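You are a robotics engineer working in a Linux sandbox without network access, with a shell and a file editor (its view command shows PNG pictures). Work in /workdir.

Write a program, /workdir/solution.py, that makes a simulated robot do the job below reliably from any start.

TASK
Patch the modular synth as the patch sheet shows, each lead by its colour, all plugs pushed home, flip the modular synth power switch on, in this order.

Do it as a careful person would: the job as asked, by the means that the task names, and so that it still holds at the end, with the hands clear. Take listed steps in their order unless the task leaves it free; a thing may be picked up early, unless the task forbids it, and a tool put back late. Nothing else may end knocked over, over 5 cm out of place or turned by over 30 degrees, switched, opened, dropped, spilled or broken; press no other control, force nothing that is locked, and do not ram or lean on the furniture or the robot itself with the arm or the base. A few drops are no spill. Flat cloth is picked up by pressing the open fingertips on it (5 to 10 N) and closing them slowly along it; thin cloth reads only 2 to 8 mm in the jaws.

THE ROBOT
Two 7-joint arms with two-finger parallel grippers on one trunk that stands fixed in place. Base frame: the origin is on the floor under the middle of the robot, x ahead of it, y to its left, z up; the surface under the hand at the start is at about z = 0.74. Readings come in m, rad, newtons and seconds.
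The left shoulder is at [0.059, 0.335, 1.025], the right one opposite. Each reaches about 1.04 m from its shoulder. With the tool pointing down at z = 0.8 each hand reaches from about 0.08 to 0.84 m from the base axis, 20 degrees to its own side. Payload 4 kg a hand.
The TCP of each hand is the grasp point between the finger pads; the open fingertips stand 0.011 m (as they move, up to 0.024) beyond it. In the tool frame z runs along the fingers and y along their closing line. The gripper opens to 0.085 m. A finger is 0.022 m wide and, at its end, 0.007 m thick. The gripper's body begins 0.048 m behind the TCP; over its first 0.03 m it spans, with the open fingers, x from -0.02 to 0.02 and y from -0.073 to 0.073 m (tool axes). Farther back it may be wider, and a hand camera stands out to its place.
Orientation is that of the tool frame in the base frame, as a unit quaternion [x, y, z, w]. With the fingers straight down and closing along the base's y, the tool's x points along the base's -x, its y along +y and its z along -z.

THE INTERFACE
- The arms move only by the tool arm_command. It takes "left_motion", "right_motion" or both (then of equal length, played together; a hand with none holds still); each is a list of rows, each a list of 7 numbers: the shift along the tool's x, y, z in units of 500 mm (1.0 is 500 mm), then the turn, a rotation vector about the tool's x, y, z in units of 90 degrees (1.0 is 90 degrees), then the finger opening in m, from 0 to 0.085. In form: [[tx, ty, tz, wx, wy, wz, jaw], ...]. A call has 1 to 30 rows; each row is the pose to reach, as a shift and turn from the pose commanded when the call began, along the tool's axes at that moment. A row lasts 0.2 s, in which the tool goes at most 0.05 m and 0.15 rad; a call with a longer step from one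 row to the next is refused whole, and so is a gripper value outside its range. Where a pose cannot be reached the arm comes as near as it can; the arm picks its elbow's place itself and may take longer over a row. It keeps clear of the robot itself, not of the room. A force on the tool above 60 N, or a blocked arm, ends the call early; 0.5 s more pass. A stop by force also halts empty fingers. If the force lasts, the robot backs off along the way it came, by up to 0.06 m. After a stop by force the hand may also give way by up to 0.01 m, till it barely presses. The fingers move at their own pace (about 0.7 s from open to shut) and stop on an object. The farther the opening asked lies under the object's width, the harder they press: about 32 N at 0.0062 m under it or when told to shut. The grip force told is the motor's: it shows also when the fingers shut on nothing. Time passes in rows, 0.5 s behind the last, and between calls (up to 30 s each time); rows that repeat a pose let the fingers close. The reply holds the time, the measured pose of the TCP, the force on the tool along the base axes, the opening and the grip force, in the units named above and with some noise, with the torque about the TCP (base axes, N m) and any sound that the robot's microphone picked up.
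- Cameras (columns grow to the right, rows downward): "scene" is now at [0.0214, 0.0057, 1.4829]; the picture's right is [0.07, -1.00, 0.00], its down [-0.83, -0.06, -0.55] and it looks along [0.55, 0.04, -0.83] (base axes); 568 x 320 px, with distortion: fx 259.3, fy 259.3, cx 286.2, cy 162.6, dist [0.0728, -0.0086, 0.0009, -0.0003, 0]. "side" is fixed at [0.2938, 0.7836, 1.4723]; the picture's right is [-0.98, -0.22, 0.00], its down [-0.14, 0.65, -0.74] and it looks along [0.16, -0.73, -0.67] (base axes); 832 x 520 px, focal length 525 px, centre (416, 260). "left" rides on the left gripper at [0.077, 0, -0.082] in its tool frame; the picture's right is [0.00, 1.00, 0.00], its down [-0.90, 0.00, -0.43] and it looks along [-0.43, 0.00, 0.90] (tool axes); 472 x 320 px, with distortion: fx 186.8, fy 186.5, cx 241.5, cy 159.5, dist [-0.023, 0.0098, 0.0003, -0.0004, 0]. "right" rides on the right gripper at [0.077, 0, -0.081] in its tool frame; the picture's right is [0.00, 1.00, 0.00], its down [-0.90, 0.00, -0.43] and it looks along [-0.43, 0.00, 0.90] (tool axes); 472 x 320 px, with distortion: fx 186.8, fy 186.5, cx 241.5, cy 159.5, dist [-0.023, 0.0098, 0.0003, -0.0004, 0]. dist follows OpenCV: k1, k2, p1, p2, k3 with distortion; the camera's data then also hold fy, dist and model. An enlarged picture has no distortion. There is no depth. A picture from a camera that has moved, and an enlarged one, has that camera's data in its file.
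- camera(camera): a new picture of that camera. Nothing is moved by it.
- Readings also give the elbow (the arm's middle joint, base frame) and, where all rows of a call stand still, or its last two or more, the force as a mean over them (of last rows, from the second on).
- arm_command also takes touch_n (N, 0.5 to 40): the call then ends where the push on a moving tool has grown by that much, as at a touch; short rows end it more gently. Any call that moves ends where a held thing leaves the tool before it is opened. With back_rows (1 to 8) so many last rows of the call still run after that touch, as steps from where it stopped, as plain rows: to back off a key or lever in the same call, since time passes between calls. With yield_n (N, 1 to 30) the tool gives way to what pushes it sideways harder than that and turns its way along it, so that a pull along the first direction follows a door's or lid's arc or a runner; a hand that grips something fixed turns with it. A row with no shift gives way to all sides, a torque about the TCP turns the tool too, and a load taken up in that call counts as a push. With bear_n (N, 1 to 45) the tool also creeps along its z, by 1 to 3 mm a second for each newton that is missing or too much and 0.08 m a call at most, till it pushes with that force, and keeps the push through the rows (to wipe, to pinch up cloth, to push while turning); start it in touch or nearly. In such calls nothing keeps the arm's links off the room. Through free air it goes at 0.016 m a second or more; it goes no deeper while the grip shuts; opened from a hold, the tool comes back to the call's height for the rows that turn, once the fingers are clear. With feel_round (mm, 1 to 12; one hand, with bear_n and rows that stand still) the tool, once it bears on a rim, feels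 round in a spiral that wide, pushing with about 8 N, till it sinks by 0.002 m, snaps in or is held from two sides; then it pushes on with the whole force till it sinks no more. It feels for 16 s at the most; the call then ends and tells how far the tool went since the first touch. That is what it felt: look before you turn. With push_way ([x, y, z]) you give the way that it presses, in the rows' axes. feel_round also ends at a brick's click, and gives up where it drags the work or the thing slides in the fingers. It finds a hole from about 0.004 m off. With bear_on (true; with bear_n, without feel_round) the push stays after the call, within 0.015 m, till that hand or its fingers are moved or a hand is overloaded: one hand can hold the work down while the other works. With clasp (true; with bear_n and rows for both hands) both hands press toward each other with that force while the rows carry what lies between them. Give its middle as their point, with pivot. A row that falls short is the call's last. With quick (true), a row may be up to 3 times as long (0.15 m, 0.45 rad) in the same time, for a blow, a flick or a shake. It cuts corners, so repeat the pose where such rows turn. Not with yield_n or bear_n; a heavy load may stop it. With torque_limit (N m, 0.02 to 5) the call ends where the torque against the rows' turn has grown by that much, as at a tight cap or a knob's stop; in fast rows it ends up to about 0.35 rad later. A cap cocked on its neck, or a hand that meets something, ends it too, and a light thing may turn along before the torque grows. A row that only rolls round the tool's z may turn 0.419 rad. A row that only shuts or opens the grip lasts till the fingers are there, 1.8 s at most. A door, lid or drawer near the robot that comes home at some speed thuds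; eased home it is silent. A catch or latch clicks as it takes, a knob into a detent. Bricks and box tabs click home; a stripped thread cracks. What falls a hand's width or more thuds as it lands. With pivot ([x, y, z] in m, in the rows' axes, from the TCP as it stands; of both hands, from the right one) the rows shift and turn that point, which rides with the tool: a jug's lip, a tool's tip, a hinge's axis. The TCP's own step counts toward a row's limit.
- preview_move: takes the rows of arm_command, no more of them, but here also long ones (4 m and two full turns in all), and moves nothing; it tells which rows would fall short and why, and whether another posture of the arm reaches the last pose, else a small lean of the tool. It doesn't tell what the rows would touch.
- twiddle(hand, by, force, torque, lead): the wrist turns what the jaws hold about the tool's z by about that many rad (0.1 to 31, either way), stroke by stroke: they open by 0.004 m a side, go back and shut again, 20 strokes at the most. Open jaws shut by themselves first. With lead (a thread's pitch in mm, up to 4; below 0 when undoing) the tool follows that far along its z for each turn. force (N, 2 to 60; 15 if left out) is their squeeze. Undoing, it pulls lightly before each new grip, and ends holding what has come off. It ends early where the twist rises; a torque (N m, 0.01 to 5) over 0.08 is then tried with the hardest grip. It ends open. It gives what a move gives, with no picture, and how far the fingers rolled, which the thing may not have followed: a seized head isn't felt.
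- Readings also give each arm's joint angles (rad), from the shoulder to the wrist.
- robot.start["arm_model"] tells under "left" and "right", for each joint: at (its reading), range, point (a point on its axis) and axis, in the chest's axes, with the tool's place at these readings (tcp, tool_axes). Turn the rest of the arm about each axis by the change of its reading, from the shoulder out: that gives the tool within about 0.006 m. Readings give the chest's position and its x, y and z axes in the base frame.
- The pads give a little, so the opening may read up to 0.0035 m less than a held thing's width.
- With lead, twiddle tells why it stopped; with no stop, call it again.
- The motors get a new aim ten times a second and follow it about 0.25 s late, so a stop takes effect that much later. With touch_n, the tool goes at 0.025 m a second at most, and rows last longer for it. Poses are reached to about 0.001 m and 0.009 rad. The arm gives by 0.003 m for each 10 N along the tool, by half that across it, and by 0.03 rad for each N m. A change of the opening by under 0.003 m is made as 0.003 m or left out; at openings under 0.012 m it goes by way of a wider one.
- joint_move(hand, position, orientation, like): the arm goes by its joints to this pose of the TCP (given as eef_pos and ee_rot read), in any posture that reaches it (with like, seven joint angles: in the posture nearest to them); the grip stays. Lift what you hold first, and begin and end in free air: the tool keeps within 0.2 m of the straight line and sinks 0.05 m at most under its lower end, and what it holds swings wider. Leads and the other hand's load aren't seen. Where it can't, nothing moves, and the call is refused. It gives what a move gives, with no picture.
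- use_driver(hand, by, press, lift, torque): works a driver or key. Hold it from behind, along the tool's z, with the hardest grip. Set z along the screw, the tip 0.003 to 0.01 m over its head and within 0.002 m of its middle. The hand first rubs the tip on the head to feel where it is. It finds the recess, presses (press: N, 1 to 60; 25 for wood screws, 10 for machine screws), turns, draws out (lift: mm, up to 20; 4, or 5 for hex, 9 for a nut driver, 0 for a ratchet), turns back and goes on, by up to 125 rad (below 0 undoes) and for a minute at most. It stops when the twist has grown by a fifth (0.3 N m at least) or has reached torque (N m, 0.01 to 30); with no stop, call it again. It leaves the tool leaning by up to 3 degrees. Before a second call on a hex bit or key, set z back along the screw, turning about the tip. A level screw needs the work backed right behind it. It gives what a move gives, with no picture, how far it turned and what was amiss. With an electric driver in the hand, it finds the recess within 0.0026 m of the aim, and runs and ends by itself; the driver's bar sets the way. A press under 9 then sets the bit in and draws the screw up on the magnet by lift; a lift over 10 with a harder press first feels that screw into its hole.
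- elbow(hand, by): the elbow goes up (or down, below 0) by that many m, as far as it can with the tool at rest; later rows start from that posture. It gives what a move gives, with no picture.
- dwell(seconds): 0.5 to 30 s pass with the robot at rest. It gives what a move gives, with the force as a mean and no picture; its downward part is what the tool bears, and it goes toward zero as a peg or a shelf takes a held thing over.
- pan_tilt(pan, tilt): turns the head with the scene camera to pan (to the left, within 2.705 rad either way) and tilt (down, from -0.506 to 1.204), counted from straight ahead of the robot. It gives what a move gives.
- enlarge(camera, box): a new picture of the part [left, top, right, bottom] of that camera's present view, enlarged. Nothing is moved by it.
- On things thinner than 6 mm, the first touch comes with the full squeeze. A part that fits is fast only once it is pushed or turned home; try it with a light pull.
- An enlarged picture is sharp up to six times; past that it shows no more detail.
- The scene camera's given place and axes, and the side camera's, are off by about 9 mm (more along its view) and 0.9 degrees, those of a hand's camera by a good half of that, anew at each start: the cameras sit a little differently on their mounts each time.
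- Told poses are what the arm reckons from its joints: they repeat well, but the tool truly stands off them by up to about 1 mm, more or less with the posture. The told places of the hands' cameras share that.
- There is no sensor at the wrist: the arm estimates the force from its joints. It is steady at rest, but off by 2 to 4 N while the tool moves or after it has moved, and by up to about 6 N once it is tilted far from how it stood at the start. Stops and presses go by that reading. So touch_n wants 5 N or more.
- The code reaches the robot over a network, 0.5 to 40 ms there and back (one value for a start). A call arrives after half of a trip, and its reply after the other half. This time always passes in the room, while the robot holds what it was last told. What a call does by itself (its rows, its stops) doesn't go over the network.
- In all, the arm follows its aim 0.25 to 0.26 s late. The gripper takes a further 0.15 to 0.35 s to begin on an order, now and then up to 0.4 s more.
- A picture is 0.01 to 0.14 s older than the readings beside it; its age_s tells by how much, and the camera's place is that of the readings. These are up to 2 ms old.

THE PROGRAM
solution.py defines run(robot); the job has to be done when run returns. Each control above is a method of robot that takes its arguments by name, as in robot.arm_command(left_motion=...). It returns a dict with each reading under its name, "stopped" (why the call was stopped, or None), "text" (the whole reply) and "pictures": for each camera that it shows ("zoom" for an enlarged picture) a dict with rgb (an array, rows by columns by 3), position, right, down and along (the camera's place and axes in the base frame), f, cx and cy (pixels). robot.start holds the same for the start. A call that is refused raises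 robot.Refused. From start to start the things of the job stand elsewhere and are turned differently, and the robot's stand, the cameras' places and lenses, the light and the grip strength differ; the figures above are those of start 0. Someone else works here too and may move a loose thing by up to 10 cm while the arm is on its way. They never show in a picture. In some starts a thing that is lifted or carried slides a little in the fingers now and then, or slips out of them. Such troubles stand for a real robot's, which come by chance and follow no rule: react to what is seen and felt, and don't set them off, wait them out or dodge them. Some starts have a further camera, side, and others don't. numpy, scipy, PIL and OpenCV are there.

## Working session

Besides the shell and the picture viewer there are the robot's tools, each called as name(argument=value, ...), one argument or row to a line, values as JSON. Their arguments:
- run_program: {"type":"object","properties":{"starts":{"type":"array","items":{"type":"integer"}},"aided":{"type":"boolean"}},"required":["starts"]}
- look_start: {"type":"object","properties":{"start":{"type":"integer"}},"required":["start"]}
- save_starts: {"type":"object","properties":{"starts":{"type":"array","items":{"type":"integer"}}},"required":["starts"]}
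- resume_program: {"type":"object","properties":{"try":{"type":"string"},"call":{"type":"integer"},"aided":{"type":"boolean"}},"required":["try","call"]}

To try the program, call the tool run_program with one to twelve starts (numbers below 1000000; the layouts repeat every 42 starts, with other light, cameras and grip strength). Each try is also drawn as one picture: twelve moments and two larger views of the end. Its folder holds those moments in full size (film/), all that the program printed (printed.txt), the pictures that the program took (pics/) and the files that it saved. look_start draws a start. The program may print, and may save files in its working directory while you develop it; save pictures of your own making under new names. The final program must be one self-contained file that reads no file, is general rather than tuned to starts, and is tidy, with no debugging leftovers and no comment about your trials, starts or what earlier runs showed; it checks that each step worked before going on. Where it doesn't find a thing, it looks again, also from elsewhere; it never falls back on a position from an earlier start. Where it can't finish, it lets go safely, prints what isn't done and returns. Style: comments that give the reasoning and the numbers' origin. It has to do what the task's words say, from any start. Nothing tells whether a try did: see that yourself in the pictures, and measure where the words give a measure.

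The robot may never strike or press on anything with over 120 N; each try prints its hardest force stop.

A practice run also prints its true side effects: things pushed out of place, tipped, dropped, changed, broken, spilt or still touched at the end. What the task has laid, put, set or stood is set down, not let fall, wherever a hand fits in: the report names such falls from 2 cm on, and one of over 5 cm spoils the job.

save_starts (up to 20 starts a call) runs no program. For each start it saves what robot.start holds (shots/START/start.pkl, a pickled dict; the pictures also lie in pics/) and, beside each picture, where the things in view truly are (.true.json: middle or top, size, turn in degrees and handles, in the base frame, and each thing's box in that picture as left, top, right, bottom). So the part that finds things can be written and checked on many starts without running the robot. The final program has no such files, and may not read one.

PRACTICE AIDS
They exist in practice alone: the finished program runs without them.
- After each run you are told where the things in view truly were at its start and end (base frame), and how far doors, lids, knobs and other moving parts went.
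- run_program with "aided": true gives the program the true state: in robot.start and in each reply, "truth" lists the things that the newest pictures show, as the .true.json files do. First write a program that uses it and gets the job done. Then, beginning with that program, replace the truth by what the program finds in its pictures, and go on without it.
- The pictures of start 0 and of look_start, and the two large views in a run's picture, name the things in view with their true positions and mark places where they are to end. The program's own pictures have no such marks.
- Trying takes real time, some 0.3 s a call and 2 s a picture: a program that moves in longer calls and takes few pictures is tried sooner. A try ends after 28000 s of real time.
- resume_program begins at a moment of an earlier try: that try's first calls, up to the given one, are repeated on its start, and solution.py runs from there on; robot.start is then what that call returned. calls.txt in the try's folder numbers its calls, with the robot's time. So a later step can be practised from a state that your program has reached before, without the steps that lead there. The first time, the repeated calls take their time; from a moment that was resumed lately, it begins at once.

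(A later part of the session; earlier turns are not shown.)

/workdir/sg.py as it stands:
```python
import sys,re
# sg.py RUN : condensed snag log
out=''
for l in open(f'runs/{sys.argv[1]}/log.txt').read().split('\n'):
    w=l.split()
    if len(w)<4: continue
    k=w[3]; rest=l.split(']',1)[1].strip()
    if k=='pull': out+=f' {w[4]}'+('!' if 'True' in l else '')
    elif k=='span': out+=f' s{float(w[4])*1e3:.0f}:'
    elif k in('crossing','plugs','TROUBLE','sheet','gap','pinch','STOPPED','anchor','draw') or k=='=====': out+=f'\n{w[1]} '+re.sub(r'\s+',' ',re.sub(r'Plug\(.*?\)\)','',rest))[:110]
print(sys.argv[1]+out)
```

```bash
cd /workdir && cat src/00_head.py src/40_hand.py src/55_sheet.py src/72_survey.py
```

```text
"""Patch the modular synth as its patch sheet shows, then switch it on."""

import copy
import itertools
from collections import Counter, namedtuple
from functools import cached_property

import cv2
import numpy as np
from scipy import ndimage
from scipy.optimize import least_squares, linear_sum_assignment
from scipy.spatial.distance import cdist
from scipy.spatial.transform import Rotation

TABLE_Z = 0.74          # as given; replaced by the panel's measured height less PANEL_HEIGHT
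JOINT_MARGIN = 0.08     # rad kept from every joint's end
TRIES = 6               # troubles borne with one lead before it is given up

# The synth's make, in m, in panel axes: u to the right, v away from the player, w up,
# from the middle of the third module's face plate.
PITCH = 0.058                       # from module to module
ROWS = (0.012, -0.023, -0.058)      # v of the three jacks of a module
PLATE = (0.02875, 0.0835)           # half sides of a face plate; plates 0, 2 and 4 are white
PANEL_HEIGHT = 0.062                # over the table
CASE = [((-0.166, -0.089, -0.07), (0.268, 0.089, 0.0)),     # the box and its two wooden cheeks
        ((-0.166, -0.092, -0.07), (-0.151, 0.092, 0.005)), ((0.253, -0.092, -0.07), (0.268, 0.092, 0.005))]
KNOB_V, KNOB_HEIGHT, KNOB_RADIUS = 0.054, 0.022, 0.011
ROCKER, LAMP = (0.222, -0.031), (0.222, 0.02)

# The patch sheet: about A3, leaning back on its stand. Its drawing has the panel's 6 x 3 jacks on a regular grid,
# given here in shares of its width (from the left) and height (from below).
SHEET = (0.42, 0.30)
SHEET_FOOT = 0.005      # its lower edge over the table
SHEET_BERTH = 0.012     # kept from it, as its place is known less well than the panel's
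SHEET_LEAN = np.radians(30)
SHEET_COLUMNS = 0.107 + 0.1562 * np.arange(6)
SHEET_ROWS = 0.702 - 0.14 * np.arange(3)

# A plug, measured from its foot, where the pin leaves the eight-sided body.
PIN, BODY, RELIEF = 0.014, 0.03, 0.008
PIN_RADIUS, PLUG_RADIUS = 0.00175, 0.0056
CABLE = 0.29

# Tints (see View.tints) of the colours that leads come in, and of what lies behind them.
COLOURS = {"red": (0.74, 0.36), "orange": (0.44, 0.83), "yellow": (0.12, 0.8), "green": (-0.47, 0.08),
           "blue": (-0.29, -0.66), "purple": (0.31, -0.46), "pink": (0.49, 0.0)}
BACKDROPS = {"wood": (0.21, 0.42), "dim room": (0.03, -0.36)}
WARMER = np.array([0.38, 0.92])     # the way a tint shifts from the room's bluish light to the lamp's


class Trouble(Exception):
    """A step did not work out; the caller may try another way."""


# ---------------------------------------------------------------- one hand

class Hand:
    """Moves one arm. Long moves go by joints, in postures planned here; short ones go straight."""

    def __init__(self, job, name):
        self.job, self.name, self.side = job, name, 1 if name == "left" else -1
        start = job.reading
        self.chain = Chain(start["arm_model"][name], np.array(start["chest position"]), np.array(start["chest axes"]))
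        self.aim = self.pose
        self.jaw = min(self.gap, 0.085)
        self.other = None
        self.held = None        # the plug between the fingers, in tool axes

    def read(self, what):
        return self.job.reading[f"{self.name}_{what}"]

    @property
    def pose(self):
        return Pose(np.array(self.read("eef_pos")), Rotation.from_quat(self.read("ee_rot")).as_matrix())

    @property
    def q(self):
        return np.array(self.read("joint angles"))

    @property
    def gap(self):
        return self.read("finger_gap")

    @property
    def force(self):
        return np.array(self.read("ft_force"))

    def outline(self):
        middles, radii = arm_outline(self.chain, self.q[None], self.gap)
        return middles[0], radii

    def room_round(self, q, loops=False, alone=False, skip=None):
        """Least room round the arm in each posture; the other arm counts as 12 mm stouter than it is."""
        middles, radii = arm_outline(self.chain, q, max(self.gap, JAW_NARROW))
        room = self.job.room.clearance(middles, radii, loops, skip)
        return room if alone else np.minimum(room, apart(middles, radii, *self.other.outline()) - 0.012)

    # -- straight moves

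    def rows(self, pose, step, jaw):
        shift, turn = self.aim.R.T @ (pose.p - self.aim.p), turn_of(self.aim.R.T @ pose.R)
        n = min(26, int(max(norm(shift) / step, norm(turn) / 0.12)) + 1)
        return [[*(shift * k / n / 0.5).tolist(), *(turn * k / n / (np.pi / 2)).tolist(), float(jaw)] for k in range(1, n + 1)]

    def slide(self, pose, step=0.03, jaw=None, rest=0, **options):
        """Straight to the pose, then so many rows at rest. Tells whether it got there unstopped."""
        self.jaw = self.jaw if jaw is None else jaw
        rows = self.rows(pose, step, self.jaw)
        reply = self.job.call("arm_command", **{f"{self.name}_motion": rows + rows[-1:] * rest}, **options)
        short = bool(reply["stopped"]) or "out of reach" in reply["text"]
        self.aim = self.pose if short or "bear_n" in options else pose
        if self.jaw == 0:
            self.check_hold()
        return not short

    def nudge(self, by, **options):
        return self.slide(shifted(self.aim, by), **options)

    def correct(self, goal):
        """From the measured pose to the goal: what the arm stands off its aim stays the same over a short way."""
        return self.slide(Pose(goal.p + self.aim.p - self.pose.p, goal.R @ self.pose.R.T @ self.aim.R), step=0.01, touch_n=20)

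    def grip(self, jaw):
        self.slide(self.aim, jaw=jaw, rest=2)

    def drive(self, way, travel, force, sound):
        """Push or pull along way till the sound is heard, within that travel and force; then take the load off.
        Under load the arm gives by some 0.7 mm and 1.2 mrad a newton, enough to cock a pin in its jack,
        so each step of 3 mm also sets the measured pose back on its line. Tells whether the sound came."""
        start, unloaded, before = self.pose, self.force, self.job.heard[sound]
        for _ in range(25):
            off = start.p - self.pose.p
            self.slide(Pose(self.aim.p + off + (0.003 - off @ way) * way, start.R @ self.pose.R.T @ self.aim.R), 0.0015, rest=2)
            log("push", (self.pose.p - start.p) @ way * 1e3, self.force, self.job.heard[sound] - before)
            if self.job.heard[sound] > before or (self.pose.p - start.p) @ way > travel or (unloaded - self.force) @ way > force:
                break
        self.slide(self.pose)
        return self.job.heard[sound] > before

    # -- moves by joints

    def swing(self, q):
        """To the posture q, all joints together; in pieces, since the robot refuses wide swings."""
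        begin = self.q
        pieces = int(abs(q - begin).max() / 1.3) + 1
        for k in range(1, pieces + 1):
            self.joint_step(begin + (q - begin) * k / pieces)

    def joint_step(self, q, halvings=2):
        p, rot = (a[0] for a in self.chain.forward(q[None])[:2])
        try:
            reply = self.job.call("joint_move", hand=self.name, position=p.tolist(),
                                  orientation=Rotation.from_matrix(rot).as_quat().tolist(), like=q.tolist())
        except Trouble:
            if not halvings:
                raise
            self.joint_step((self.q + q) / 2, halvings - 1)
            return self.joint_step(q, halvings - 1)
        self.aim = self.pose if reply["stopped"] else Pose(p, rot)
        if reply["stopped"] and norm(self.pose.p - p) > 0.01:
            raise Trouble(f"the {self.name} arm was stopped ({reply['stopped']})")

    def way_to(self, goal):
        """Postures that lead the empty hand to the posture goal, over the things on the table; None if there are none."""
        begin, table = self.q, self.job.room.table

        def spare(q):
            """Room to spare: to solid things, to the leads' loops, and to the bench, which holds things that
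            are not modelled, so that the arm had better stay high and near the work."""
            middles = arm_outline(self.chain, q, self.gap)[0]
            bench = np.minimum(middles[..., 2] - table - 0.17, np.minimum(0.9 - abs(middles[..., 1]), middles[..., 0] + 0.25))
            return np.c_[self.room_round(q) - 0.02, self.room_round(q, loops=True) - 0.01, bench.min(1)]

        ends = np.array([begin, goal])
        places, short = self.chain.forward(ends)[0], np.minimum(spare(ends), 0) - 0.004

        def clear(a, b):
            # Where an end of the way is short of room, so may be the postures near it.
            q = np.linspace(a, b, int(abs(b - a).max() / 0.06) + 2)
            away = norm(self.chain.forward(q)[0][:, None] - places)[..., None]
            return (spare(q) > np.minimum((short + [0.08, 0.2, 0.2] * away).min(1), 0)).all()

        if clear(begin, goal):
            return [goal]
        # Else grow ways from both ends through ever wider scattered postures, till one posture joins both.
        trees = [[begin]], [[goal]]
        for spread in np.linspace(0.1, 1.0, 500):
            via = begin + self.job.random.random() * (goal - begin) + self.job.random.normal(0, spread, 7)
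            if self.chain.margin(via) < JOINT_MARGIN or not clear(via, via):
                continue
            links = []
            for tree in trees:
                nearest = [tree[0]] + sorted(tree[1:], key=lambda way: norm(way[-1] - via))[:2]
                links.append(next((way for way in nearest if clear(way[-1], via)), None))
                tree += [links[-1] + [via]] if links[-1] else []
            if all(links):
                return links[0][1:] + [via] + links[1][::-1]
        return None

    def plan(self, poses, from_here=False, alone_from=99, skip=None):
        """Postures for a run of poses, begun in the present posture or else in any: (cost, postures) or None.
        From the pose numbered alone_from on, the other arm is taken to have made way."""
        steps, marks = steps_through([self.pose] * from_here + poses)
        shared = marks[alone_from] if alone_from < len(marks) else len(steps)

        def free(q, k):
            return self.room_round(q, alone=k >= shared, skip=skip) > 0.002

        if from_here:
            return thread(self.chain, steps, free, self.q[None])
        first = self.chain.postures(steps[0])
        if not len(first):
            return None
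        first = first[free(first, 0)]
        return thread(self.chain, steps, free, first, 0.25 * abs(first - self.q).max(-1) + strain(self.chain, first))

    def best_plan(self, options, enough=3, **how):
        """Of options (cost, poses, ...), cheapest first, the best of the first few that can be done,
        as (cost, postures, option); None if none can."""
        plans = []
        for option in self.job.ranked(options)[:60]:
            planned = self.plan(option[1], **how)
            if planned:
                plans.append((option[0] + planned[0], planned[1], option))
            if len(plans) == enough:
                break
        return min(plans, key=lambda plan: plan[0], default=None)

    def fly(self, posture):
        """Empty-handed to the posture."""
        way = self.way_to(posture)
        if not way:
            raise Trouble(f"the {self.name} hand has no clear way")
        for q in way:
            self.swing(q)

    def fly_to(self, poses):
        """Empty-handed to the first of these poses that can be reached."""
        planned = self.best_plan([(k, [pose]) for k, pose in enumerate(poses)], enough=1)
        if not planned:
            raise Trouble(f"the {self.name} hand cannot get there")
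        self.fly(planned[1][0])

    def trace(self, postures):
        """Along planned postures (the first is the present one), leaving out those that lie on the way anyhow."""
        p, rot = self.chain.forward(postures)[:2]

        def direct(i, j):
            way_p, way_rot = self.chain.forward(np.linspace(postures[i], postures[j], j - i + 1))[:2]
            return (abs(postures[j] - postures[i]).max() < 1.0 and norm(way_p - p[i:j + 1]).max() < 0.012
                    and (way_rot * rot[i:j + 1]).sum((1, 2)).min() > 2.98)

        i = 0
        while i < len(postures) - 1:
            i = max([i + 1] + [j for j in range(i + 2, len(postures)) if direct(i, j)])
            self.joint_step(postures[i])
            self.check_hold()
            self.other.check_hold()

    def check_hold(self):
        if self.held is not None and self.gap < EMPTY:
            self.held = None
            raise Trouble(f"the plug slipped from the {self.name} hand")


# ---------------------------------------------------------------- the patch sheet

def sheet_axes(yaw, lean=SHEET_LEAN):
    """Along the sheet, up its face and out of its face."""
    along, up = level(yaw - np.pi / 2), np.cos(lean) * UP + np.sin(lean) * level(yaw)
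    return np.array([along, up, np.cross(along, up)])


def on_sheet(across, up):
    """Sheet coordinates of shares of its width and height."""
    return np.stack(np.broadcast_arrays((np.asarray(across) - 0.5) * SHEET[0], np.asarray(up) * SHEET[1], 0.0), -1)


def sheet_rims(count):
    shares = np.linspace(0.06, 0.94, count)
    rims = [on_sheet(0, shares), on_sheet(1, shares), on_sheet(shares, 0), on_sheet(shares, 1)]
    return np.concatenate(rims), np.repeat([(-1, 0, 0), (1, 0, 0), (0, -1, 0), (0, 1, 0)], count, 0)


def find_sheet(view, room):
    """Rough place of the sheet: a pale oblong of its size that stands on the table and faces the robot."""
    pale = np.log(cv2.dilate(view.rgb.min(2), np.ones((2, 2), np.uint8)) + np.float32(12))
    pale = cv2.GaussianBlur(pale, (0, 0), 1.0)
    local, outwards = sheet_rims(7)
    u, v = np.meshgrid(np.arange(-0.45, 0.55, 0.012), np.arange(0.1, 0.55, 0.012))
    feet = room.panel.place(np.c_[u.ravel(), v.ravel(), np.full(u.size, SHEET_FOOT - PANEL_HEIGHT)])
    best, found = -np.inf, None
    for yaw in room.panel.yaw + np.radians(np.arange(-32, 33, 4)):
        axes = sheet_axes(yaw)
        inside, outside = (view.sample(feet[:, None] + (local + d * outwards) @ axes, pale) for d in (-0.01, 0.014))
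        score = (np.clip(inside - outside, -0.3, 0.5) + 0.3 * inside).mean(1)
        if score.max() > best:
            best, found = score.max(), (feet[score.argmax()], axes)
    return found


def fit_sheet(view, sheet):
    """Fit the sheet's place, yaw and lean to its rims."""
    local, outwards = sheet_rims(20)
    pale = view.rgb.min(2).astype(np.float32)
    first = x = np.r_[sheet[0], np.arctan2(sheet[1][0, 0], -sheet[1][0, 1]), SHEET_LEAN]

    def misses(x):
        rims = ((view.project(x[:3] + local @ sheet_axes(*x[3:])) - pixels) * normals).sum(1)
        return np.r_[softened(rims[slope > 2], max(1.0, reach * 200)), (x - first) / [0.05, 0.05, 0.0005, 0.2, 0.05]]

    for reach in (0.02, 0.008, 0.003):
        axes = sheet_axes(*x[3:])
        points = x[:3] + local @ axes
        pixels, normals = image_normals(view, points, np.cross(outwards @ axes, axes[2]), outwards @ axes)
        pixels, slope = falling_edges(pale, pixels, normals, max(2.0, reach * view.f[0] / view.depth(x[:3])))
        x = least_squares(misses, x, x_scale=0.001, max_nfev=25).x
    return x[:3], sheet_axes(*x[3:])


def read_sheet(view, sheet):
    """{colour: its two jacks}, from the coloured discs (7 mm in radius) on the drawing's jacks.
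    None unless each jack is plainly blank or coloured, and each colour turns up twice."""
    ring = np.array([0.0035 * level(a) for a in np.arange(8) * np.pi / 4] + [np.zeros(3)])
    jacks = [(c, r) for c in range(6) for r in range(3)]
    points = sheet[0] + np.array([on_sheet(SHEET_COLUMNS[c], SHEET_ROWS[r]) + ring for c, r in jacks]) @ sheet[1]
    if not view.shows(points).all():
        return None
    patch = {}
    for jack, tints in zip(jacks, view.tints(view.sample(points))):
        tint = np.median(tints, 0)
        if norm(tint) > 0.2:
            # Print is paler than the leads' plastic, so the hue alone decides.
            colour = max(COLOURS, key=lambda name: unit(COLOURS[name]) @ unit(tint))
            if np.median(norm(tints - tint)) > 0.12 or unit(COLOURS[colour]) @ unit(tint) < 0.95:
                return None
            patch.setdefault(colour, []).append(jack)
    return patch if patch and all(len(pair) == 2 for pair in patch.values()) else None


# ---------------------------------------------------------------- the survey

class Survey:
    """Finds the synth and the sheet and keeps track of them, calibrates the cameras and reads the sheet."""

    def __init__(self, job):
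        self.job, self.eyes, self.room = job, job.eyes, job.room

    def zoom_on(self, camera, panel):
        return self.eyes.zoom(camera, panel.place(lattice(np.zeros(3), (0.17, 0.1, 0), 0.01)))

    def find_synth(self):
        """Roughly, with the head's camera; if it is not in sight, the head looks round the table."""
        panel = find_panel(self.eyes.look("scene"))
        for y in (0, 0.35, -0.35):
            panel = panel or find_panel(self.eyes.turn_head(np.array([0.55, y, TABLE_Z])))
        if not panel:
            raise Trouble("the synth is not to be seen")
        self.room.panel = panel
        # Aimed a little behind the panel, the head has the leads and the sheet in view too.
        self.room.sheet = find_sheet(self.eyes.turn_head(panel.place([0.05, 0.06, 0])), self.room)

    def calibrate(self):
        """The cameras sit some 6 mm and half a degree off their told places, and a jack forgives under 2 mm.
        Views of the panel from differently turned hands tell each camera's error from the panel's own place."""
        views = []
        for hand in self.job.hands.values():
            taken = 0
            for u, heading, tilt, distance in ((0.0, -10, -15, 0.26), (-0.08, 45, -5, 0.23), (-0.05, -60, 15, 0.21),
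                                               (-0.06, -90, 30, 0.21), (0.0, -35, -10, 0.22), (-0.05, 20, 15, 0.22)):
                axes = attitude(np.radians(heading) * hand.side, np.radians(tilt))
                try:
                    hand.fly_to([self.eyes.facing(hand, self.room.panel.place([u * hand.side, 0, 0]), axes, distance)])
                except Trouble:
                    continue
                views.append(self.eyes.look(hand.name))
                if len(views) == 1:
                    self.room.panel = find_panel(views[0], self.room.panel) or self.room.panel
                taken += 1
                if taken == 4:
                    break
            self.job.park(hand)
            if taken < 2:
                raise Trouble(f"the {hand.name} hand cannot look at the panel")
        hands = {name: np.zeros(6) for name in self.job.hands}
        panel, mounts, agreed = fit_panel(views, self.room.panel, hands, (0.018, 0.012, 0.008, 0.004, 0.002))
        # The head's camera may be 30 mm off at the panel: begin from where it sees the stripes itself.
        scene = self.zoom_on("scene", self.room.panel)
        offset = panel.origin - (find_panel(self.eyes.lenses["scene"], panel) or panel).origin
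        _, head, head_agreed = fit_panel([scene], panel, {"scene": np.r_[offset @ scene.R, 0, 0, 0]}, (0.02, 0.008, 0.004, 0.002), 1e-5)
        log("calibrated", panel.origin, panel.yaw, agreed, head_agreed, {k: v * 1e3 for k, v in {**mounts, **head}.items()})
        if min(agreed, head_agreed) < 0.6:
            raise Trouble("the cameras could not be calibrated")
        self.room.panel = panel
        self.eyes.mounts.update(mounts, **head)
        self.eyes.learn_whites(views + [scene], panel)

    def refit(self, views, panel):
        """Take the panel to be where the views show it, within 10 mm of the given one, if they show it well enough."""
        height = self.room.panel.origin[2]
        panel, _, agreed = fit_panel(views, Panel((*panel.origin[:2], height), panel.yaw), {}, (0.01, 0.005, 0.002), 0.005, lift_play=1e-4)
        log("synth", [v.camera for v in views], (panel.origin - self.room.panel.origin) * 1e3, panel.yaw - self.room.panel.yaw, agreed)
        if agreed > 0.3:    # leads, fingers and their shadows hide up to half of the rims
            self.room.panel = panel
        return agreed > 0.3

    def follow_synth(self):
        """The synth stands loose: 7 N sideways slide it, and someone may move it."""
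        if not self.refit([self.zoom_on("scene", self.room.panel)], self.room.panel):
            for camera in self.eyes.mounts:
                panel = find_panel(self.eyes.look(camera))
                if panel and self.refit([self.zoom_on(camera, panel)], panel):
                    break

    def zoom_on_sheet(self, camera, sheet):
        return self.eyes.zoom(camera, sheet[0] + on_sheet([-0.08, 1.08], [[-0.08], [1.08]]).reshape(-1, 3) @ sheet[1])

    def follow_sheet(self):
        """Its stand is loose too. A place that is further off than someone would move it is a false find."""
        sheet = find_sheet(self.eyes.look("scene"), self.room)
        sheet = fit_sheet(self.zoom_on_sheet("scene", sheet), sheet)
        log("sheet", (sheet[0] - self.room.sheet[0]) * 1e3, np.degrees(np.arcsin(np.cross(self.room.sheet[1][0], sheet[1][0])[2])))
        if norm(sheet[0] - self.room.sheet[0]) < 0.15:
            self.room.sheet = sheet

    def register(self):
        """The hand cameras' errors as the arms now stand, found on the panel itself, so that the arms' own
        errors of about 1 mm drop out."""
        panel = self.room.panel
        views = [self.eyes.look(name) for name in self.job.hands if self.eyes.lens(name).shows(panel.place(plate_rims()[0])).mean() > 0.3]
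        if not views or not self.refit(views, panel):
            raise Trouble("the synth is not where it was")
        mounts = dict(self.eyes.mounts)
        for view in views:
            _, fitted, agreed = fit_panel([view], self.room.panel, {view.camera: mounts[view.camera]}, (0.004, 0.002), 1e-6, 0.002)
            log("registered", view.camera, (fitted[view.camera] - mounts[view.camera]) * 1e3, agreed)
            mounts.update(fitted if agreed > 0.3 else {})
        return mounts

    def read_patch(self):
        """With the head's camera, and failing that with a hand's from near by."""
        for hand in (None, None, *self.job.hands.values()):
            self.room.sheet = find_sheet(self.eyes.look("scene"), self.room)
            foot, axes = self.room.sheet
            if hand:
                tool = attitude(np.arctan2(-axes[2, 1], -axes[2, 0]), np.radians(25))
                hand.fly_to([self.eyes.facing(hand, foot + 0.14 * axes[1], tool, d) for d in (0.36, 0.32, 0.4)])
            view = self.zoom_on_sheet(hand.name if hand else "scene", self.room.sheet)
            sheet = fit_sheet(view, self.room.sheet)
            patch = read_sheet(view, sheet)
            if hand:
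                self.job.park(hand)
            if patch:
                self.room.sheet = sheet
                return patch
        raise Trouble("the patch sheet could not be read")

    def lamp_lit(self):
        """Lit, the power lamp (4 mm) outshines the white plates; unlit it has under half their brightness."""
        panel = self.room.panel
        spots = panel.place(lattice(np.array([*LAMP, 0.002]), (0.006, 0.006, 0), 0.0005)).reshape(25, 25, 3)
        views = self.eyes.zooms(spots.reshape(-1, 3))
        shine = [cv2.erode(view.sample(spots)[..., 1], np.ones((5, 5), np.uint8)).max() / min(view.white[1], 235) for view in views]
        log("LAMP", [v.camera for v in views], shine)
        return max(shine, default=0) > 0.9
```

```bash
cd /workdir && sed -n 1,215p src/80_lead.py; cat src/70_eyes.py src/75_grips.py
```

```text
# ---------------------------------------------------------------- one lead

HOVER = PIN + 0.016     # height of a plug's foot over the jack before it is lined up; its grip may be 12 mm out
HANG = 0.4              # of the held plug over the panel, so that the other one dangles above the plugged leads
PICK_GRIPS = ((40, False), (65, False), (90, False), (90, True), (65, True))    # degrees to the plug, flipped
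Hold = namedtuple("Hold", "hand plug grip ahead skew jaw")


class Lead:
    """Brings one lead into its two jacks. One hand lifts it by a plug, the other catches the plug that then
    dangles, and each plugs its end in: a plug let go over the panel would land where no hand can take it."""

    def __init__(self, job, colour, jacks):
        self.job, self.eyes, self.room, self.colour = job, job.eyes, job.room, colour
        self.jacks = dict(zip(job.hands.values(), sorted(jacks)))   # the left hand serves the left jack
        self.sight = Sight(job, colour)
        self.mounts = self.eyes.mounts

    def heading(self, hand, degrees):
        """A level direction, so many degrees from straight onto the panel, coming from the hand's own side."""
        return level(self.room.panel.yaw - hand.side * np.radians(degrees))

    def jack(self, hand):
        return self.room.panel.jack(self.jacks[hand])

    def close_on(self, hand, grip):
        """The body is 11 mm across its flats and 12 mm across its corners; more means another lead's cable too."""
        hand.grip(0)
        log("gap", hand.gap, hand.read("finger_force"))
        if not 0.0095 < hand.gap < 0.0135:
            raise Trouble("the fingers missed the plug")
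        hand.held = grip

    # -- taking it up

    def hang_poses(self, hand, grip, degrees, start, farthest=0.6):
        """Up from start till the lead hangs free, then across to over its jacks, as far as the arms reach at that
        height. The tool leans 30 degrees, so the cable leaves the plug towards the other hand and hangs there."""
        ahead, lean = self.heading(hand, degrees), np.arccos(grip.axis[2]) - np.radians(30)
        over = np.mean([self.jack(each) for each in self.jacks], 0) - 0.06 * ahead
        poses = []
        for (x, y, _), limit in ((start, farthest), (over, 0.53)):
            foot = np.array([np.clip(x, 0.36, limit), np.clip(y, -0.45, 0.45), self.room.panel.origin[2] + HANG])
            plug = Plug(foot, -np.cos(lean) * UP - np.sin(lean) * ahead)
            poses.append(pose_for(plug, grip, np.cos(lean) * ahead - np.sin(lean) * UP))
        return poses

    def hangs(self, hand, grip, start, and_insert):
        """Options (cost, poses) to hold the lead up; with and_insert they go on to the jack."""
        onward = self.insertions(hand, grip)[:2] if and_insert else [(0, [])]
        return [(cost + abs(degrees - 55) / 30 + 8 * (0.67 - farthest), self.hang_poses(hand, grip, degrees, start, farthest) + poses)
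                for degrees in (55, 75, 35, 15) for farthest in (0.67, 0.6, 0.53) if farthest == 0.67 or farthest < start[0]
                for cost, poses, *_ in onward]

    def holds(self, hand, plug, awkward, grips=PICK_GRIPS, bare=0.008):
        """Options (cost, poses, Hold) to get the fingers round a loose plug. Next to the case only the steeper grips fit.
        Awkward holds stand askew, which reaches further, or come at a raised plug from the side."""
        raised = plug.at(-BODY / 2)[2] > self.room.table + 0.009
        down = frame(plug.axis, -UP)[:, 0]
        ways = [(0, down, 0)]
        if awkward:
            ways += [(2 + 5 * abs(skew), down, skew) for skew in (-0.55, -0.3, 0.3, 0.55)]
            ways += [(abs(roll), turns(plug.axis, roll) @ down, 0) for roll in np.radians(np.r_[-150:0:30, 30:181:30]) if raised]
            ways += [(6, turns(plug.axis, roll) @ down, 0) for roll in (-0.3, 0.3) if not raised]
        options = []
        for (degrees, flipped), (cost, ahead, skew) in itertools.product(grips, ways):
            grip, jaw = grip_of(np.radians(degrees), PLUG_RADIUS - 0.001, flipped, bare), JAW_NARROW + 0.022 * abs(skew)
            pose = pose_for(plug, grip, ahead, skew)
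            room = hand_room(self.room, [shifted(pose, 0.005 * raised * UP)], jaw)[0]       # fingertips may touch the panel
            come = [shifted(pose, -0.09 * ahead), shifted(pose, 0.005 * raised * UP)]
            if room > 0.002 and pose.R[2, 2] < -0.3 and hand.plan(come, alone_from=0):
                cost += flipped + 100 * max(0, 0.012 - room) + 4 * max(0, -hand.side * plug.foot[1])
                options.append((cost, come, Hold(hand, plug, grip, ahead, skew, jaw)))
        return options

    def pick_options(self, hand, plug, crowding, awkward):
        """The grip that also inserts is best; the others come at the price of a second catch."""
        return [(cost + 25 * crowding + more + 5 * (not and_insert), come + [shifted(come[1], 0.06 * UP)] + onward, hold)
                for cost, come, hold in self.holds(hand, plug, awkward)
                for and_insert in {bool(self.insertions(hand, hold.grip)), False}
                for more, onward in self.hangs(hand, hold.grip, plug.foot, and_insert)]

    def choose_pick(self):
        """(first posture, Hold). Awkward ways are looked into only where the plain ones come dear or have failed."""
        found = self.sight.find_loose()
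        for awkward in (self.job.troubles > 1, True):
            plans = [hand.best_plan([option for crowding, plug in found for option in self.pick_options(hand, plug, crowding, awkward)],
                                    alone_from=0) for hand in self.jacks]
            cost, postures, option = min(filter(None, plans), key=lambda plan: plan[0], default=(np.inf, None, None))
            if awkward or cost < 15:
                break
        if not option:
            raise Trouble("no hand can get at the lead")
        log("pick", option[2].hand.name, cost, *option[2][1:])
        return postures[0], option[2]

    def take(self, posture, hold):
        """From the posture over the plug, down onto it by the hand's own camera, till the fingertips touch."""
        hand, plug, grip, ahead, skew, jaw = hold
        hand.grip(jaw)
        hand.fly(posture)
        for height in (0.03, 0.012):
            plug = self.sight.look_again(hand, plug)
            pose = pose_for(plug, grip, ahead, skew)
            hand.slide(shifted(pose, -height * ahead))
        for touch in (5, 8):        # the force reading of a moving arm may feign the lighter touch
            hand.slide(shifted(pose, 0.005 * ahead), touch_n=touch)
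            if (pose.p - hand.pose.p) @ ahead < 0.001:
                break
        log("touch", hand.pose.p - pose.p, bool(self.job.reading["stopped"]), hand.force)
        hand.nudge(-0.0015 * ahead)     # closing, the fingertips move forward by about 1 mm
        self.close_on(hand, grip)

    def pick(self):
        posture, hold = self.choose_pick()
        self.job.park(hold.hand.other)
        if self.colour in Snag(self.job).colours:
            self.job.troubles += 2
            self.job.free_leads()
            raise Trouble("the lead was caught under the sheet's stand")
        self.take(posture, hold)
        hold.hand.nudge(0.06 * UP, step=0.015)

    def hang(self, hand):
        start = hand.held.to_room(hand.pose).foot
        rise = [shifted(hand.pose, 0.1 * UP)] if abs(self.room.panel.local(start)[1]) < 0.1 and start[2] < self.room.table + 0.15 else []
        for and_insert in (True, False):
            planned = hand.best_plan([(cost, rise + poses) for cost, poses in self.hangs(hand, hand.held, start, and_insert)],
                                     2, from_here=True, alone_from=len(rise) + 3)
            if planned:
                return hand.trace(planned[1][:steps_through([hand.pose] + planned[2][1])[1][len(rise) + 2] + 1])
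        raise Trouble("the lead cannot be held up")

    def catch(self, hand):
        holder = hand.other
        self.job.call("dwell", seconds=3.5)     # the swing dies in about 5 s
        self.sight.check_grip(holder)
        near = holder.held.to_room(holder.pose).at(-BODY) + 0.055 * unit(holder.pose.R[:, 2] * [1, 1, 0]) - 0.26 * UP
        plug = self.sight.dangling(["scene", holder.name, hand.name], near, (0.09, 0.09, 0.06), 0.004)
        if not plug:
            raise Trouble("the dangling plug is not to be seen")
        log("dangles", plug.at(-BODY / 2) - near)
        # If the holder's own grip is no good for the jack, this hand will have to hold the lead up in its turn.
        onward = self.insertions(hand, FREE_GRIP)[:4] if self.can_insert(holder) else self.hangs(hand, FREE_GRIP, plug.foot, True)
        options = []
        for degrees, (cost, poses, *_) in itertools.product((75, 55, 95, 30), onward + [(10, [])]):
            ahead = self.heading(hand, degrees)
            pose = pose_for(plug, FREE_GRIP, ahead)
            options.append((cost + abs(degrees - 75) / 30, [shifted(pose, -0.07 * pose.R[:, 2]), pose, *poses], ahead))
        planned = hand.best_plan(options, alone_from=2)
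        if not planned:
            raise Trouble("the dangling plug cannot be reached")
        ahead = planned[2][2]
        log("catch", hand.name, planned[0], ahead)
        self.room.dangling = plug.at(PIN)
        try:
            hand.fly(planned[1][0])
        finally:
            self.room.dangling = None
        hand.grip(0.036)
        pose = pose_for(self.sight.settled(["scene", hand.name], plug), FREE_GRIP, ahead)
        hand.slide(shifted(pose, -0.04 * pose.R[:, 2]))
        hand.slide(pose, step=0.015)
        self.close_on(hand, FREE_GRIP)

    def let_dangle(self, hand):
        """The hands trade heights, and this one lets its plug go where it will hang, to catch it anew."""
        holder = hand.other
        start = holder.held.to_room(holder.pose).foot
        for and_insert in (True, False):
            for _, poses in self.job.ranked(self.hangs(holder, holder.held, start, and_insert))[:8]:
                if not holder.plan(poses, from_here=True, alone_from=0):
                    continue
                rise = holder.plan(poses[:2], from_here=True, alone_from=0)[1]
                for aside, drop in ((0.1, 0.17), (0.14, 0.13), (0.16, 0.08)):
                    low = poses[1].p - aside * self.heading(hand, 90) + 0.03 * self.heading(hand, 0) - drop * UP
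                    step_back = shifted(hand.pose, -0.06 * self.heading(hand, 90))
                    sink = hand.plan([step_back, Pose(low, hand.pose.R)], from_here=True, alone_from=0)
                    if sink and self.move_in_turns((holder, hand), (rise, sink[1])):
                        log("let dangle", hand.name, aside)
                        return self.let_go(hand, 0.05)
        raise Trouble("the hands cannot trade heights")

    def move_in_turns(self, hands, courses):
        turns = in_turns(hands, courses)
        for hand, postures in turns or []:
            hand.trace(postures)
        return bool(turns)

    def let_go(self, hand, jaw=JAW_NARROW):
        hand.held = None
        hand.grip(jaw)
        hand.nudge(-0.07 * hand.aim.R[:, 2], step=0.02)

    # -- bringing it to the jacks

    def stances(self, hand, grip, height):
        """(cost, pose, heading) with a plug so held at that height over the hand's jack, the clearest first."""
        jack, stances = self.jacks[hand], []
        others = [self.room.panel.jack(other) for other in self.room.plugged if other != jack]
        for degrees in range(-30, 121, 15):
            ahead = self.heading(hand, degrees)
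            pose = pose_for(Plug(self.jack(hand) + height * UP, -UP), grip, ahead)
            if hand_room(self.room, [pose], 2 * PLUG_RADIUS, jack)[0] < 0.002 or not len(hand.chain.postures(pose)):
                continue
            # A plugged lead stands up from its plug for some 90 mm before it bends over.
            middles, radii = hand_outline(pose.p[None], pose.R[None], JAW_NARROW)
            cables = [(post_distance(middles, other, 0.11, 0.003) - radii).min() for other in others]
            stances.append((abs(degrees - 60) / 45 + sum(60 * max(0, 0.025 - room) for room in cables), pose, ahead))
        return sorted(stances, key=lambda stance: stance[0])

    def insertions(self, hand, grip):
        """Options (cost, poses, heading) to bring the held plug down over its jack, and in till it stands by itself."""
        if not 15 < np.degrees(np.arctan2(grip.axis[0], grip.axis[2])) < 55:
            return []
# ---------------------------------------------------------------- looking

class Eyes:
    """The three cameras that every start has, with what has been learnt of their errors."""

    def __init__(self, job):
        self.job = job
        self.mounts = {name: np.zeros(6) for name in ("scene", "left", "right")}
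        self.whites = {name: (200, 200, 200) for name in self.mounts}
        self.lenses = {name: View(job.robot.start["pictures"][name], name, np.zeros(6)) for name in self.mounts}
        self.on_tool = {name: Pose((self.lenses[name].p - hand.pose.p) @ hand.pose.R, hand.pose.R.T @ self.lenses[name].R)
                        for name, hand in job.hands.items()}

    def view(self, picture, camera):
        return View(picture, camera, self.mounts[camera], self.whites[camera])

    def look(self, camera):
        self.lenses[camera] = self.view(self.job.call("camera", camera=camera)["pictures"][camera], camera)
        return self.lenses[camera]

    def lens(self, camera, pose=None):
        """The camera's geometry (no new picture) with its hand at the pose, or as it stands."""
        lens = copy.copy(self.lenses[camera])
        if camera in self.on_tool:
            pose, seat = pose or self.job.hands[camera].pose, self.on_tool[camera]
            lens.told = Pose(pose.p + pose.R @ seat.p, pose.R @ seat.R)
        lens.remount(self.mounts[camera])
        return lens

    def zoom(self, camera, points):
        """An enlarged picture that takes in the points, at most six times, as no more detail comes beyond that."""
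        lens = self.lens(camera)
        pixels = np.clip(lens.project(points), 0, lens.size)
        half = np.clip((np.ptp(pixels, axis=0) / 2 / lens.size).max(), 1 / 12, 0.5) * lens.size
        middle = np.clip((pixels.max(0) + pixels.min(0)) / 2, half, lens.size - half)
        box = np.round(np.r_[middle - half, middle + half]).astype(int).tolist()
        return self.view(self.job.call("enlarge", camera=camera, box=box)["pictures"]["zoom"], camera)

    def zooms(self, points):
        """Enlarged pictures from all cameras that look at the middle of the points."""
        return [self.zoom(camera, points) for camera in self.mounts if self.lens(camera).shows(points.mean(0), 10)]

    def behind_arm(self, view, point):
        sight = np.linspace(view.p, point, 40)[None]
        return any(apart(sight, np.zeros(40), *hand.outline())[0] < 0 for hand in self.job.hands.values())

    def facing(self, hand, target, axes, distance):
        """The tool's pose, with these axes, from which its camera looks straight at the target."""
        seat = self.on_tool[hand.name]
        return Pose(target - axes @ (seat.p + distance * seat.R[:, 2]), axes)

    def turn_head(self, target):
        towards = target - self.lenses["scene"].p
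        self.job.call("pan_tilt", pan=float(np.arctan2(towards[1], towards[0])),
                      tilt=float(np.arctan2(-towards[2], norm(towards[:2]))))
        return self.look("scene")

    def learn_whites(self, views, panel):
        points = panel.place([[(c * PITCH + u, v, 0) for u in (-0.022, 0.022) for v in np.linspace(-0.07, 0.07, 15)]
                              for c in (-2, 0, 2)])
        for camera in {view.camera for view in views}:
            colours = [view.sample(points)[view.shows(points, 2)] for view in views if view.camera == camera]
            self.whites[camera] = np.median(np.concatenate(colours), 0)


# ---------------------------------------------------------------- grips

PAD = 0.011                     # half a finger's width
GRIP_ANGLE = np.radians(40)     # between tool and plug: with less the palm meets the cable, with more the camera the panel
JAW_NARROW = 0.022              # leaves 5 mm each side of a plug, and room for its neighbours
EMPTY = 0.0012                  # the opening reads less than this only on nothing; the 4 mm cable reads 2.5 mm


def grip_of(angle, depth, flipped=False, bare=0.008):
    """A plug in tool axes, at that angle to the fingers, its pin on the camera's side unless flipped. The pads
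    reach past its axis by depth and leave so much of the body bare, to stay off the panel when it is home."""
    side, tip = -1 if flipped else 1, fingertip(2 * PLUG_RADIUS)
    sin, cos = np.sin(angle), np.cos(angle)
    axis, ahead = np.array([side * sin, 0, cos]), np.array([-side * cos, 0, sin])
    return Plug((tip * cos + PAD * sin + bare) * axis + (tip * sin + PAD * abs(cos) - depth) * ahead, axis)


# For a plug that hangs or stands free: deeper would hide its outline from the other hand's camera.
FREE_GRIP = grip_of(GRIP_ANGLE, 0.009)
# The pads' lowest corners close round the cable's sleeve just behind the body and push on its shoulder.
SHOULDER_GRIP = grip_of(GRIP_ANGLE, 2 * PAD * np.cos(GRIP_ANGLE), bare=BODY + 0.001)


def pose_for(plug, grip, ahead, skew=0.0):
    """The tool's pose in which the grip is that plug, with the fingers coming at it along ahead.
    With skew they stand turned about that way, and will swing a loose plug into line as they close."""
    if skew:
        axis = rotation(skew * ahead) @ plug.axis
        plug = Plug(plug.at(-0.02) + 0.02 * axis, axis)     # the pads' corner comes 20 mm behind the foot
    axes = frame(plug.axis, ahead) @ frame(grip.axis, UP).T
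    return Pose(plug.foot - axes @ grip.foot, axes)


def hand_room(room, poses, gap, skip=None):
    """Least room round the hand alone at each of the poses."""
    return room.clearance(*hand_outline(np.array([p.p for p in poses]), np.array([p.R for p in poses]), gap), skip=skip)


def in_turns(hands, courses):
    """Shares two hands' courses out in turns, so that they keep apart and the lead between them stays slack.
    Gives [(hand, postures)] with the fewest turns, or None."""
    (middles_a, radii_a), (middles_b, radii_b) = (arm_outline(h.chain, q, h.gap) for h, q in zip(hands, courses))
    room = np.array([apart(middles_b, radii_b, middles, radii_a) for middles in middles_a])
    ends = []
    for hand, q in zip(hands, courses):
        p, rot = hand.chain.forward(q)[:2]
        ends.append(p + rot @ hand.held.at(-BODY))
    span = ends[0][:, None] - ends[1]
    # A level span needs 70 mm of the cable for its two bends, a hanging one has only one bend.
    slack = np.maximum(CABLE - 0.07 + 0.15 * abs(span[..., 2]), norm(span[0, 0]) + 0.002) - norm(span)
    fine = (room > min(0.012, room[0, 0] - 0.002)) & (slack > 0)
    ways, queue = {(0, 0): []}, [(0, 0)]
    for here in queue:
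        for k in (0, 1):
            there = list(here)
            while there[k] + 1 < fine.shape[k]:
                there[k] += 1
                if not fine[tuple(there)]:
                    break
                if tuple(there) not in ways:
                    ways[tuple(there)] = ways[here] + [(hands[k], courses[k][here[k]:there[k] + 1])]
                    queue.append(tuple(there))
    return ways.get((fine.shape[0] - 1, fine.shape[1] - 1))
```

```bash
cd /workdir && cat src/05_dev.py resume.sh x13.py lk.py; sed -n 70,80p runs/040_start8/calls.txt | cut -c1-200; ls runs/040_start8 | head -30; python sg.py 040_start8 | cut -c1-220 | tail -40
```

```text
import pickle, base64, zlib
LOG = [0, 0, 0]
N_LEADS = 7
STATE = None
PINS = []
def log(*things):
  with open("log.txt", "a") as f:
    with np.printoptions(precision=4, suppress=True, linewidth=200):
        print(f"[{LOG[0]:.0f}s c{LOG[2]} f{LOG[1]}]", *[round(float(t), 4) if isinstance(t, (float, np.floating)) else t for t in things], file=f)
def shot(views, plug):
    LOG[1] += 1
    ims = []
    for v in views:
        im = v.rgb[..., ::-1].copy()
        for p in v.project(np.vstack([plug_rims(v, plug)[0], plug.at(PIN)])):
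            cv2.circle(im, tuple(np.clip(np.round(p * 16), -9e4, 9e4).astype(int).tolist()), 14, (255, 255, 255), -1, cv2.LINE_AA, 4)
        ims.append(im)
    cv2.imwrite(f"fit{LOG[1]:03d}.jpg", np.hstack(ims))
class Counted:
    def __init__(s, robot):
        s.r, s.Refused, s.start = robot, robot.Refused, dict(robot.start)
        if STATE:
            s.state = pickle.loads(zlib.decompress(base64.b64decode(STATE)))
            LOG[2] = s.state["call"]
            s.start = dict({**s.state["reading"], **robot.start}, pictures={
                k: dict(v, rgb=np.zeros((v["size"][1], v["size"][0], 3), np.uint8)) for k, v in s.state["lenses"].items()})
    def __getattr__(s, name):
        def f(**k):
            out = getattr(s.r, name)(**k)
            LOG[2] += 1
            return out
        return f
def checkpoint(job, name):
    L = {}
    for k in job.eyes.lenses:
        v = job.eyes.lens(k)
        L[k] = dict(position=v.told.p, right=v.told.R[:, 0], down=v.told.R[:, 1], along=v.told.R[:, 2], f=v.f[0], fy=v.f[1],
                    cx=v.middle[0] + .5, cy=v.middle[1] + .5, dist=v.dist, size=v.size)
    st = dict(call=LOG[2], lenses=L, reading={k: v for k, v in job.reading.items() if k not in ("pictures", "truth")},
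              mounts=job.eyes.mounts, whites=job.eyes.whites, panel=(job.room.panel.origin, job.room.panel.yaw), sheet=job.room.sheet,
              plugged=job.room.plugged, patch=job.patch, home=job.home,
              hands={n: (tuple(h.aim), h.jaw, h.held and tuple(h.held)) for n, h in job.hands.items()})
    pickle.dump(st, open(f"state{LOG[2]:04d}_{name}.pkl", "wb"))
def restore(job):
    if not STATE:
        return False
    st = job.robot.state
    job.eyes.mounts, job.eyes.whites, job.patch = st["mounts"], st["whites"], st["patch"]
    job.room.panel, job.room.sheet, job.room.plugged = Panel(*st["panel"]), st["sheet"], st["plugged"]
    job.home = st.get("home", set(st["plugged"]))
    for n, (aim, jaw, held) in st["hands"].items():
        h = job.hands[n]
        h.aim, h.jaw, h.held = Pose(*aim), jaw, held and Plug(*held)
    return True


#!/bin/sh
# resume.sh RUN CALL [extra.py]: builds solution.py with the state last saved at or before that call
cd /workdir; f=$(ls runs/$1/state*.pkl | awk -F'state' -v c=$2 'substr($2,1,4)+0<=c' | tail -1); c=$2; shift; shift
./build.sh "$@"; python -c "import zlib,base64,pickle;s=pickle.load(open('$f','rb'));s['call']=$c;print('STATE = '+repr(base64.b64encode(zlib.compress(pickle.dumps(s)))))" >> solution.py; echo $f
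def run(robot):
    robot = Counted(robot); job = Job(robot); restore(job)
    L, R = job.hands["left"], job.hands["right"]
    foot, axes = job.room.sheet
    out, front = -axes[0], unit(axes[2] * [1, 1, 0])
    corner = foot + SHEET[0] / 2 * out
    way = unit(out - 0.15 * front)
    def look():
        box = lattice(corner + 0.03 * UP, (0.04, 0.04, 0.04), 0.02)
        job.eyes.zoom("left", box); job.eyes.zoom("right", box); job.eyes.zoom("scene", lattice(corner, (0.1, 0.2, 0.02), 0.02))
        log("forces", L.force, R.force, (R.pose.p + 0.024 * R.pose.R[:, 2] - corner) @ axes.T)
    job.eyes.look("left"); job.eyes.look("right")
    look()
    for k in range(3):
        L.nudge(0.008 * way, step=0.004, rest=2)
        look()
from dev import *
# lk.py RUN [cols] [last n]: all pictures a (resumed) run took
F=[f for f in pics(sys.argv[1]) if '000_' not in f]; cols=int(sys.argv[2]) if len(sys.argv)>2 else 4
if len(sys.argv)>3: F=F[-int(sys.argv[3]):]
W=1680//cols
tile([cv2.resize(cv2.imread(f),(W,W*5//8),interpolation=cv2.INTER_AREA) for f in F],cols,'v/a.png'); print(len(F))
70 120.9 s arm_command
71 123.8 s joint_move
72 125.8 s joint_move
73 127.1 s joint_move
74 129.0 s joint_move
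75 130.0 s joint_move
76 131.1 s arm_command
77 132.9 s arm_command
78 132.9 s enlarge
79 134.6 s arm_command
80 136.3 s arm_command
calls.txt
film
film.png
log.txt
pics
printed.txt
solution.py
state0038_prepared.pkl
state0077_held.pkl
040_start8
c42 sheet [ 0.0103 -0.0191 -0.0007] 0.0081
c43 crossing ['red', 'pink'] 0.0181
c46 plugs pink 0.192 0.1116
c46 anchor 7.8248 [ 0. 0. -1.] 0 0.022 [ 0.5097 0.2631 -0.8192] 0
c46 draw 3.0096 [-0. -0.0002 -1. ] -0.3 0.0286 [ 0.3419 -0.2484 -0.9063] [-0.8091 0.5877 -0. ]
c56 gap 0.0111 28.8
c68 gap 0.0111 28.8 s170: -0.1 s181: 0.1 s194: 0.6 s206: 0.8 s217: 1.6 s229: 0.5 s241: 1.8 s253: 1.6 s265: 2.1 s275: 3.2 s283: 4.3 s290: 5.9!
c117 sheet [ 3.6565 25.2297 0.009 ] 16.1562
c118 crossing ['pink'] 0.0036
c120 plugs pink 0.1172 0.1233
c120 TROUBLE the lead under the stand cannot be reached
c127 sheet [-0.2741 -0.0111 -0.0094] -0.0031
c128 crossing ['pink'] 0.0036
c130 plugs pink 0.1171 0.1232
c130 TROUBLE the lead under the stand cannot be reached
c137 sheet [-0.0057 0.0014 0.0051] 0.0014
c138 crossing ['pink'] 0.0036
```

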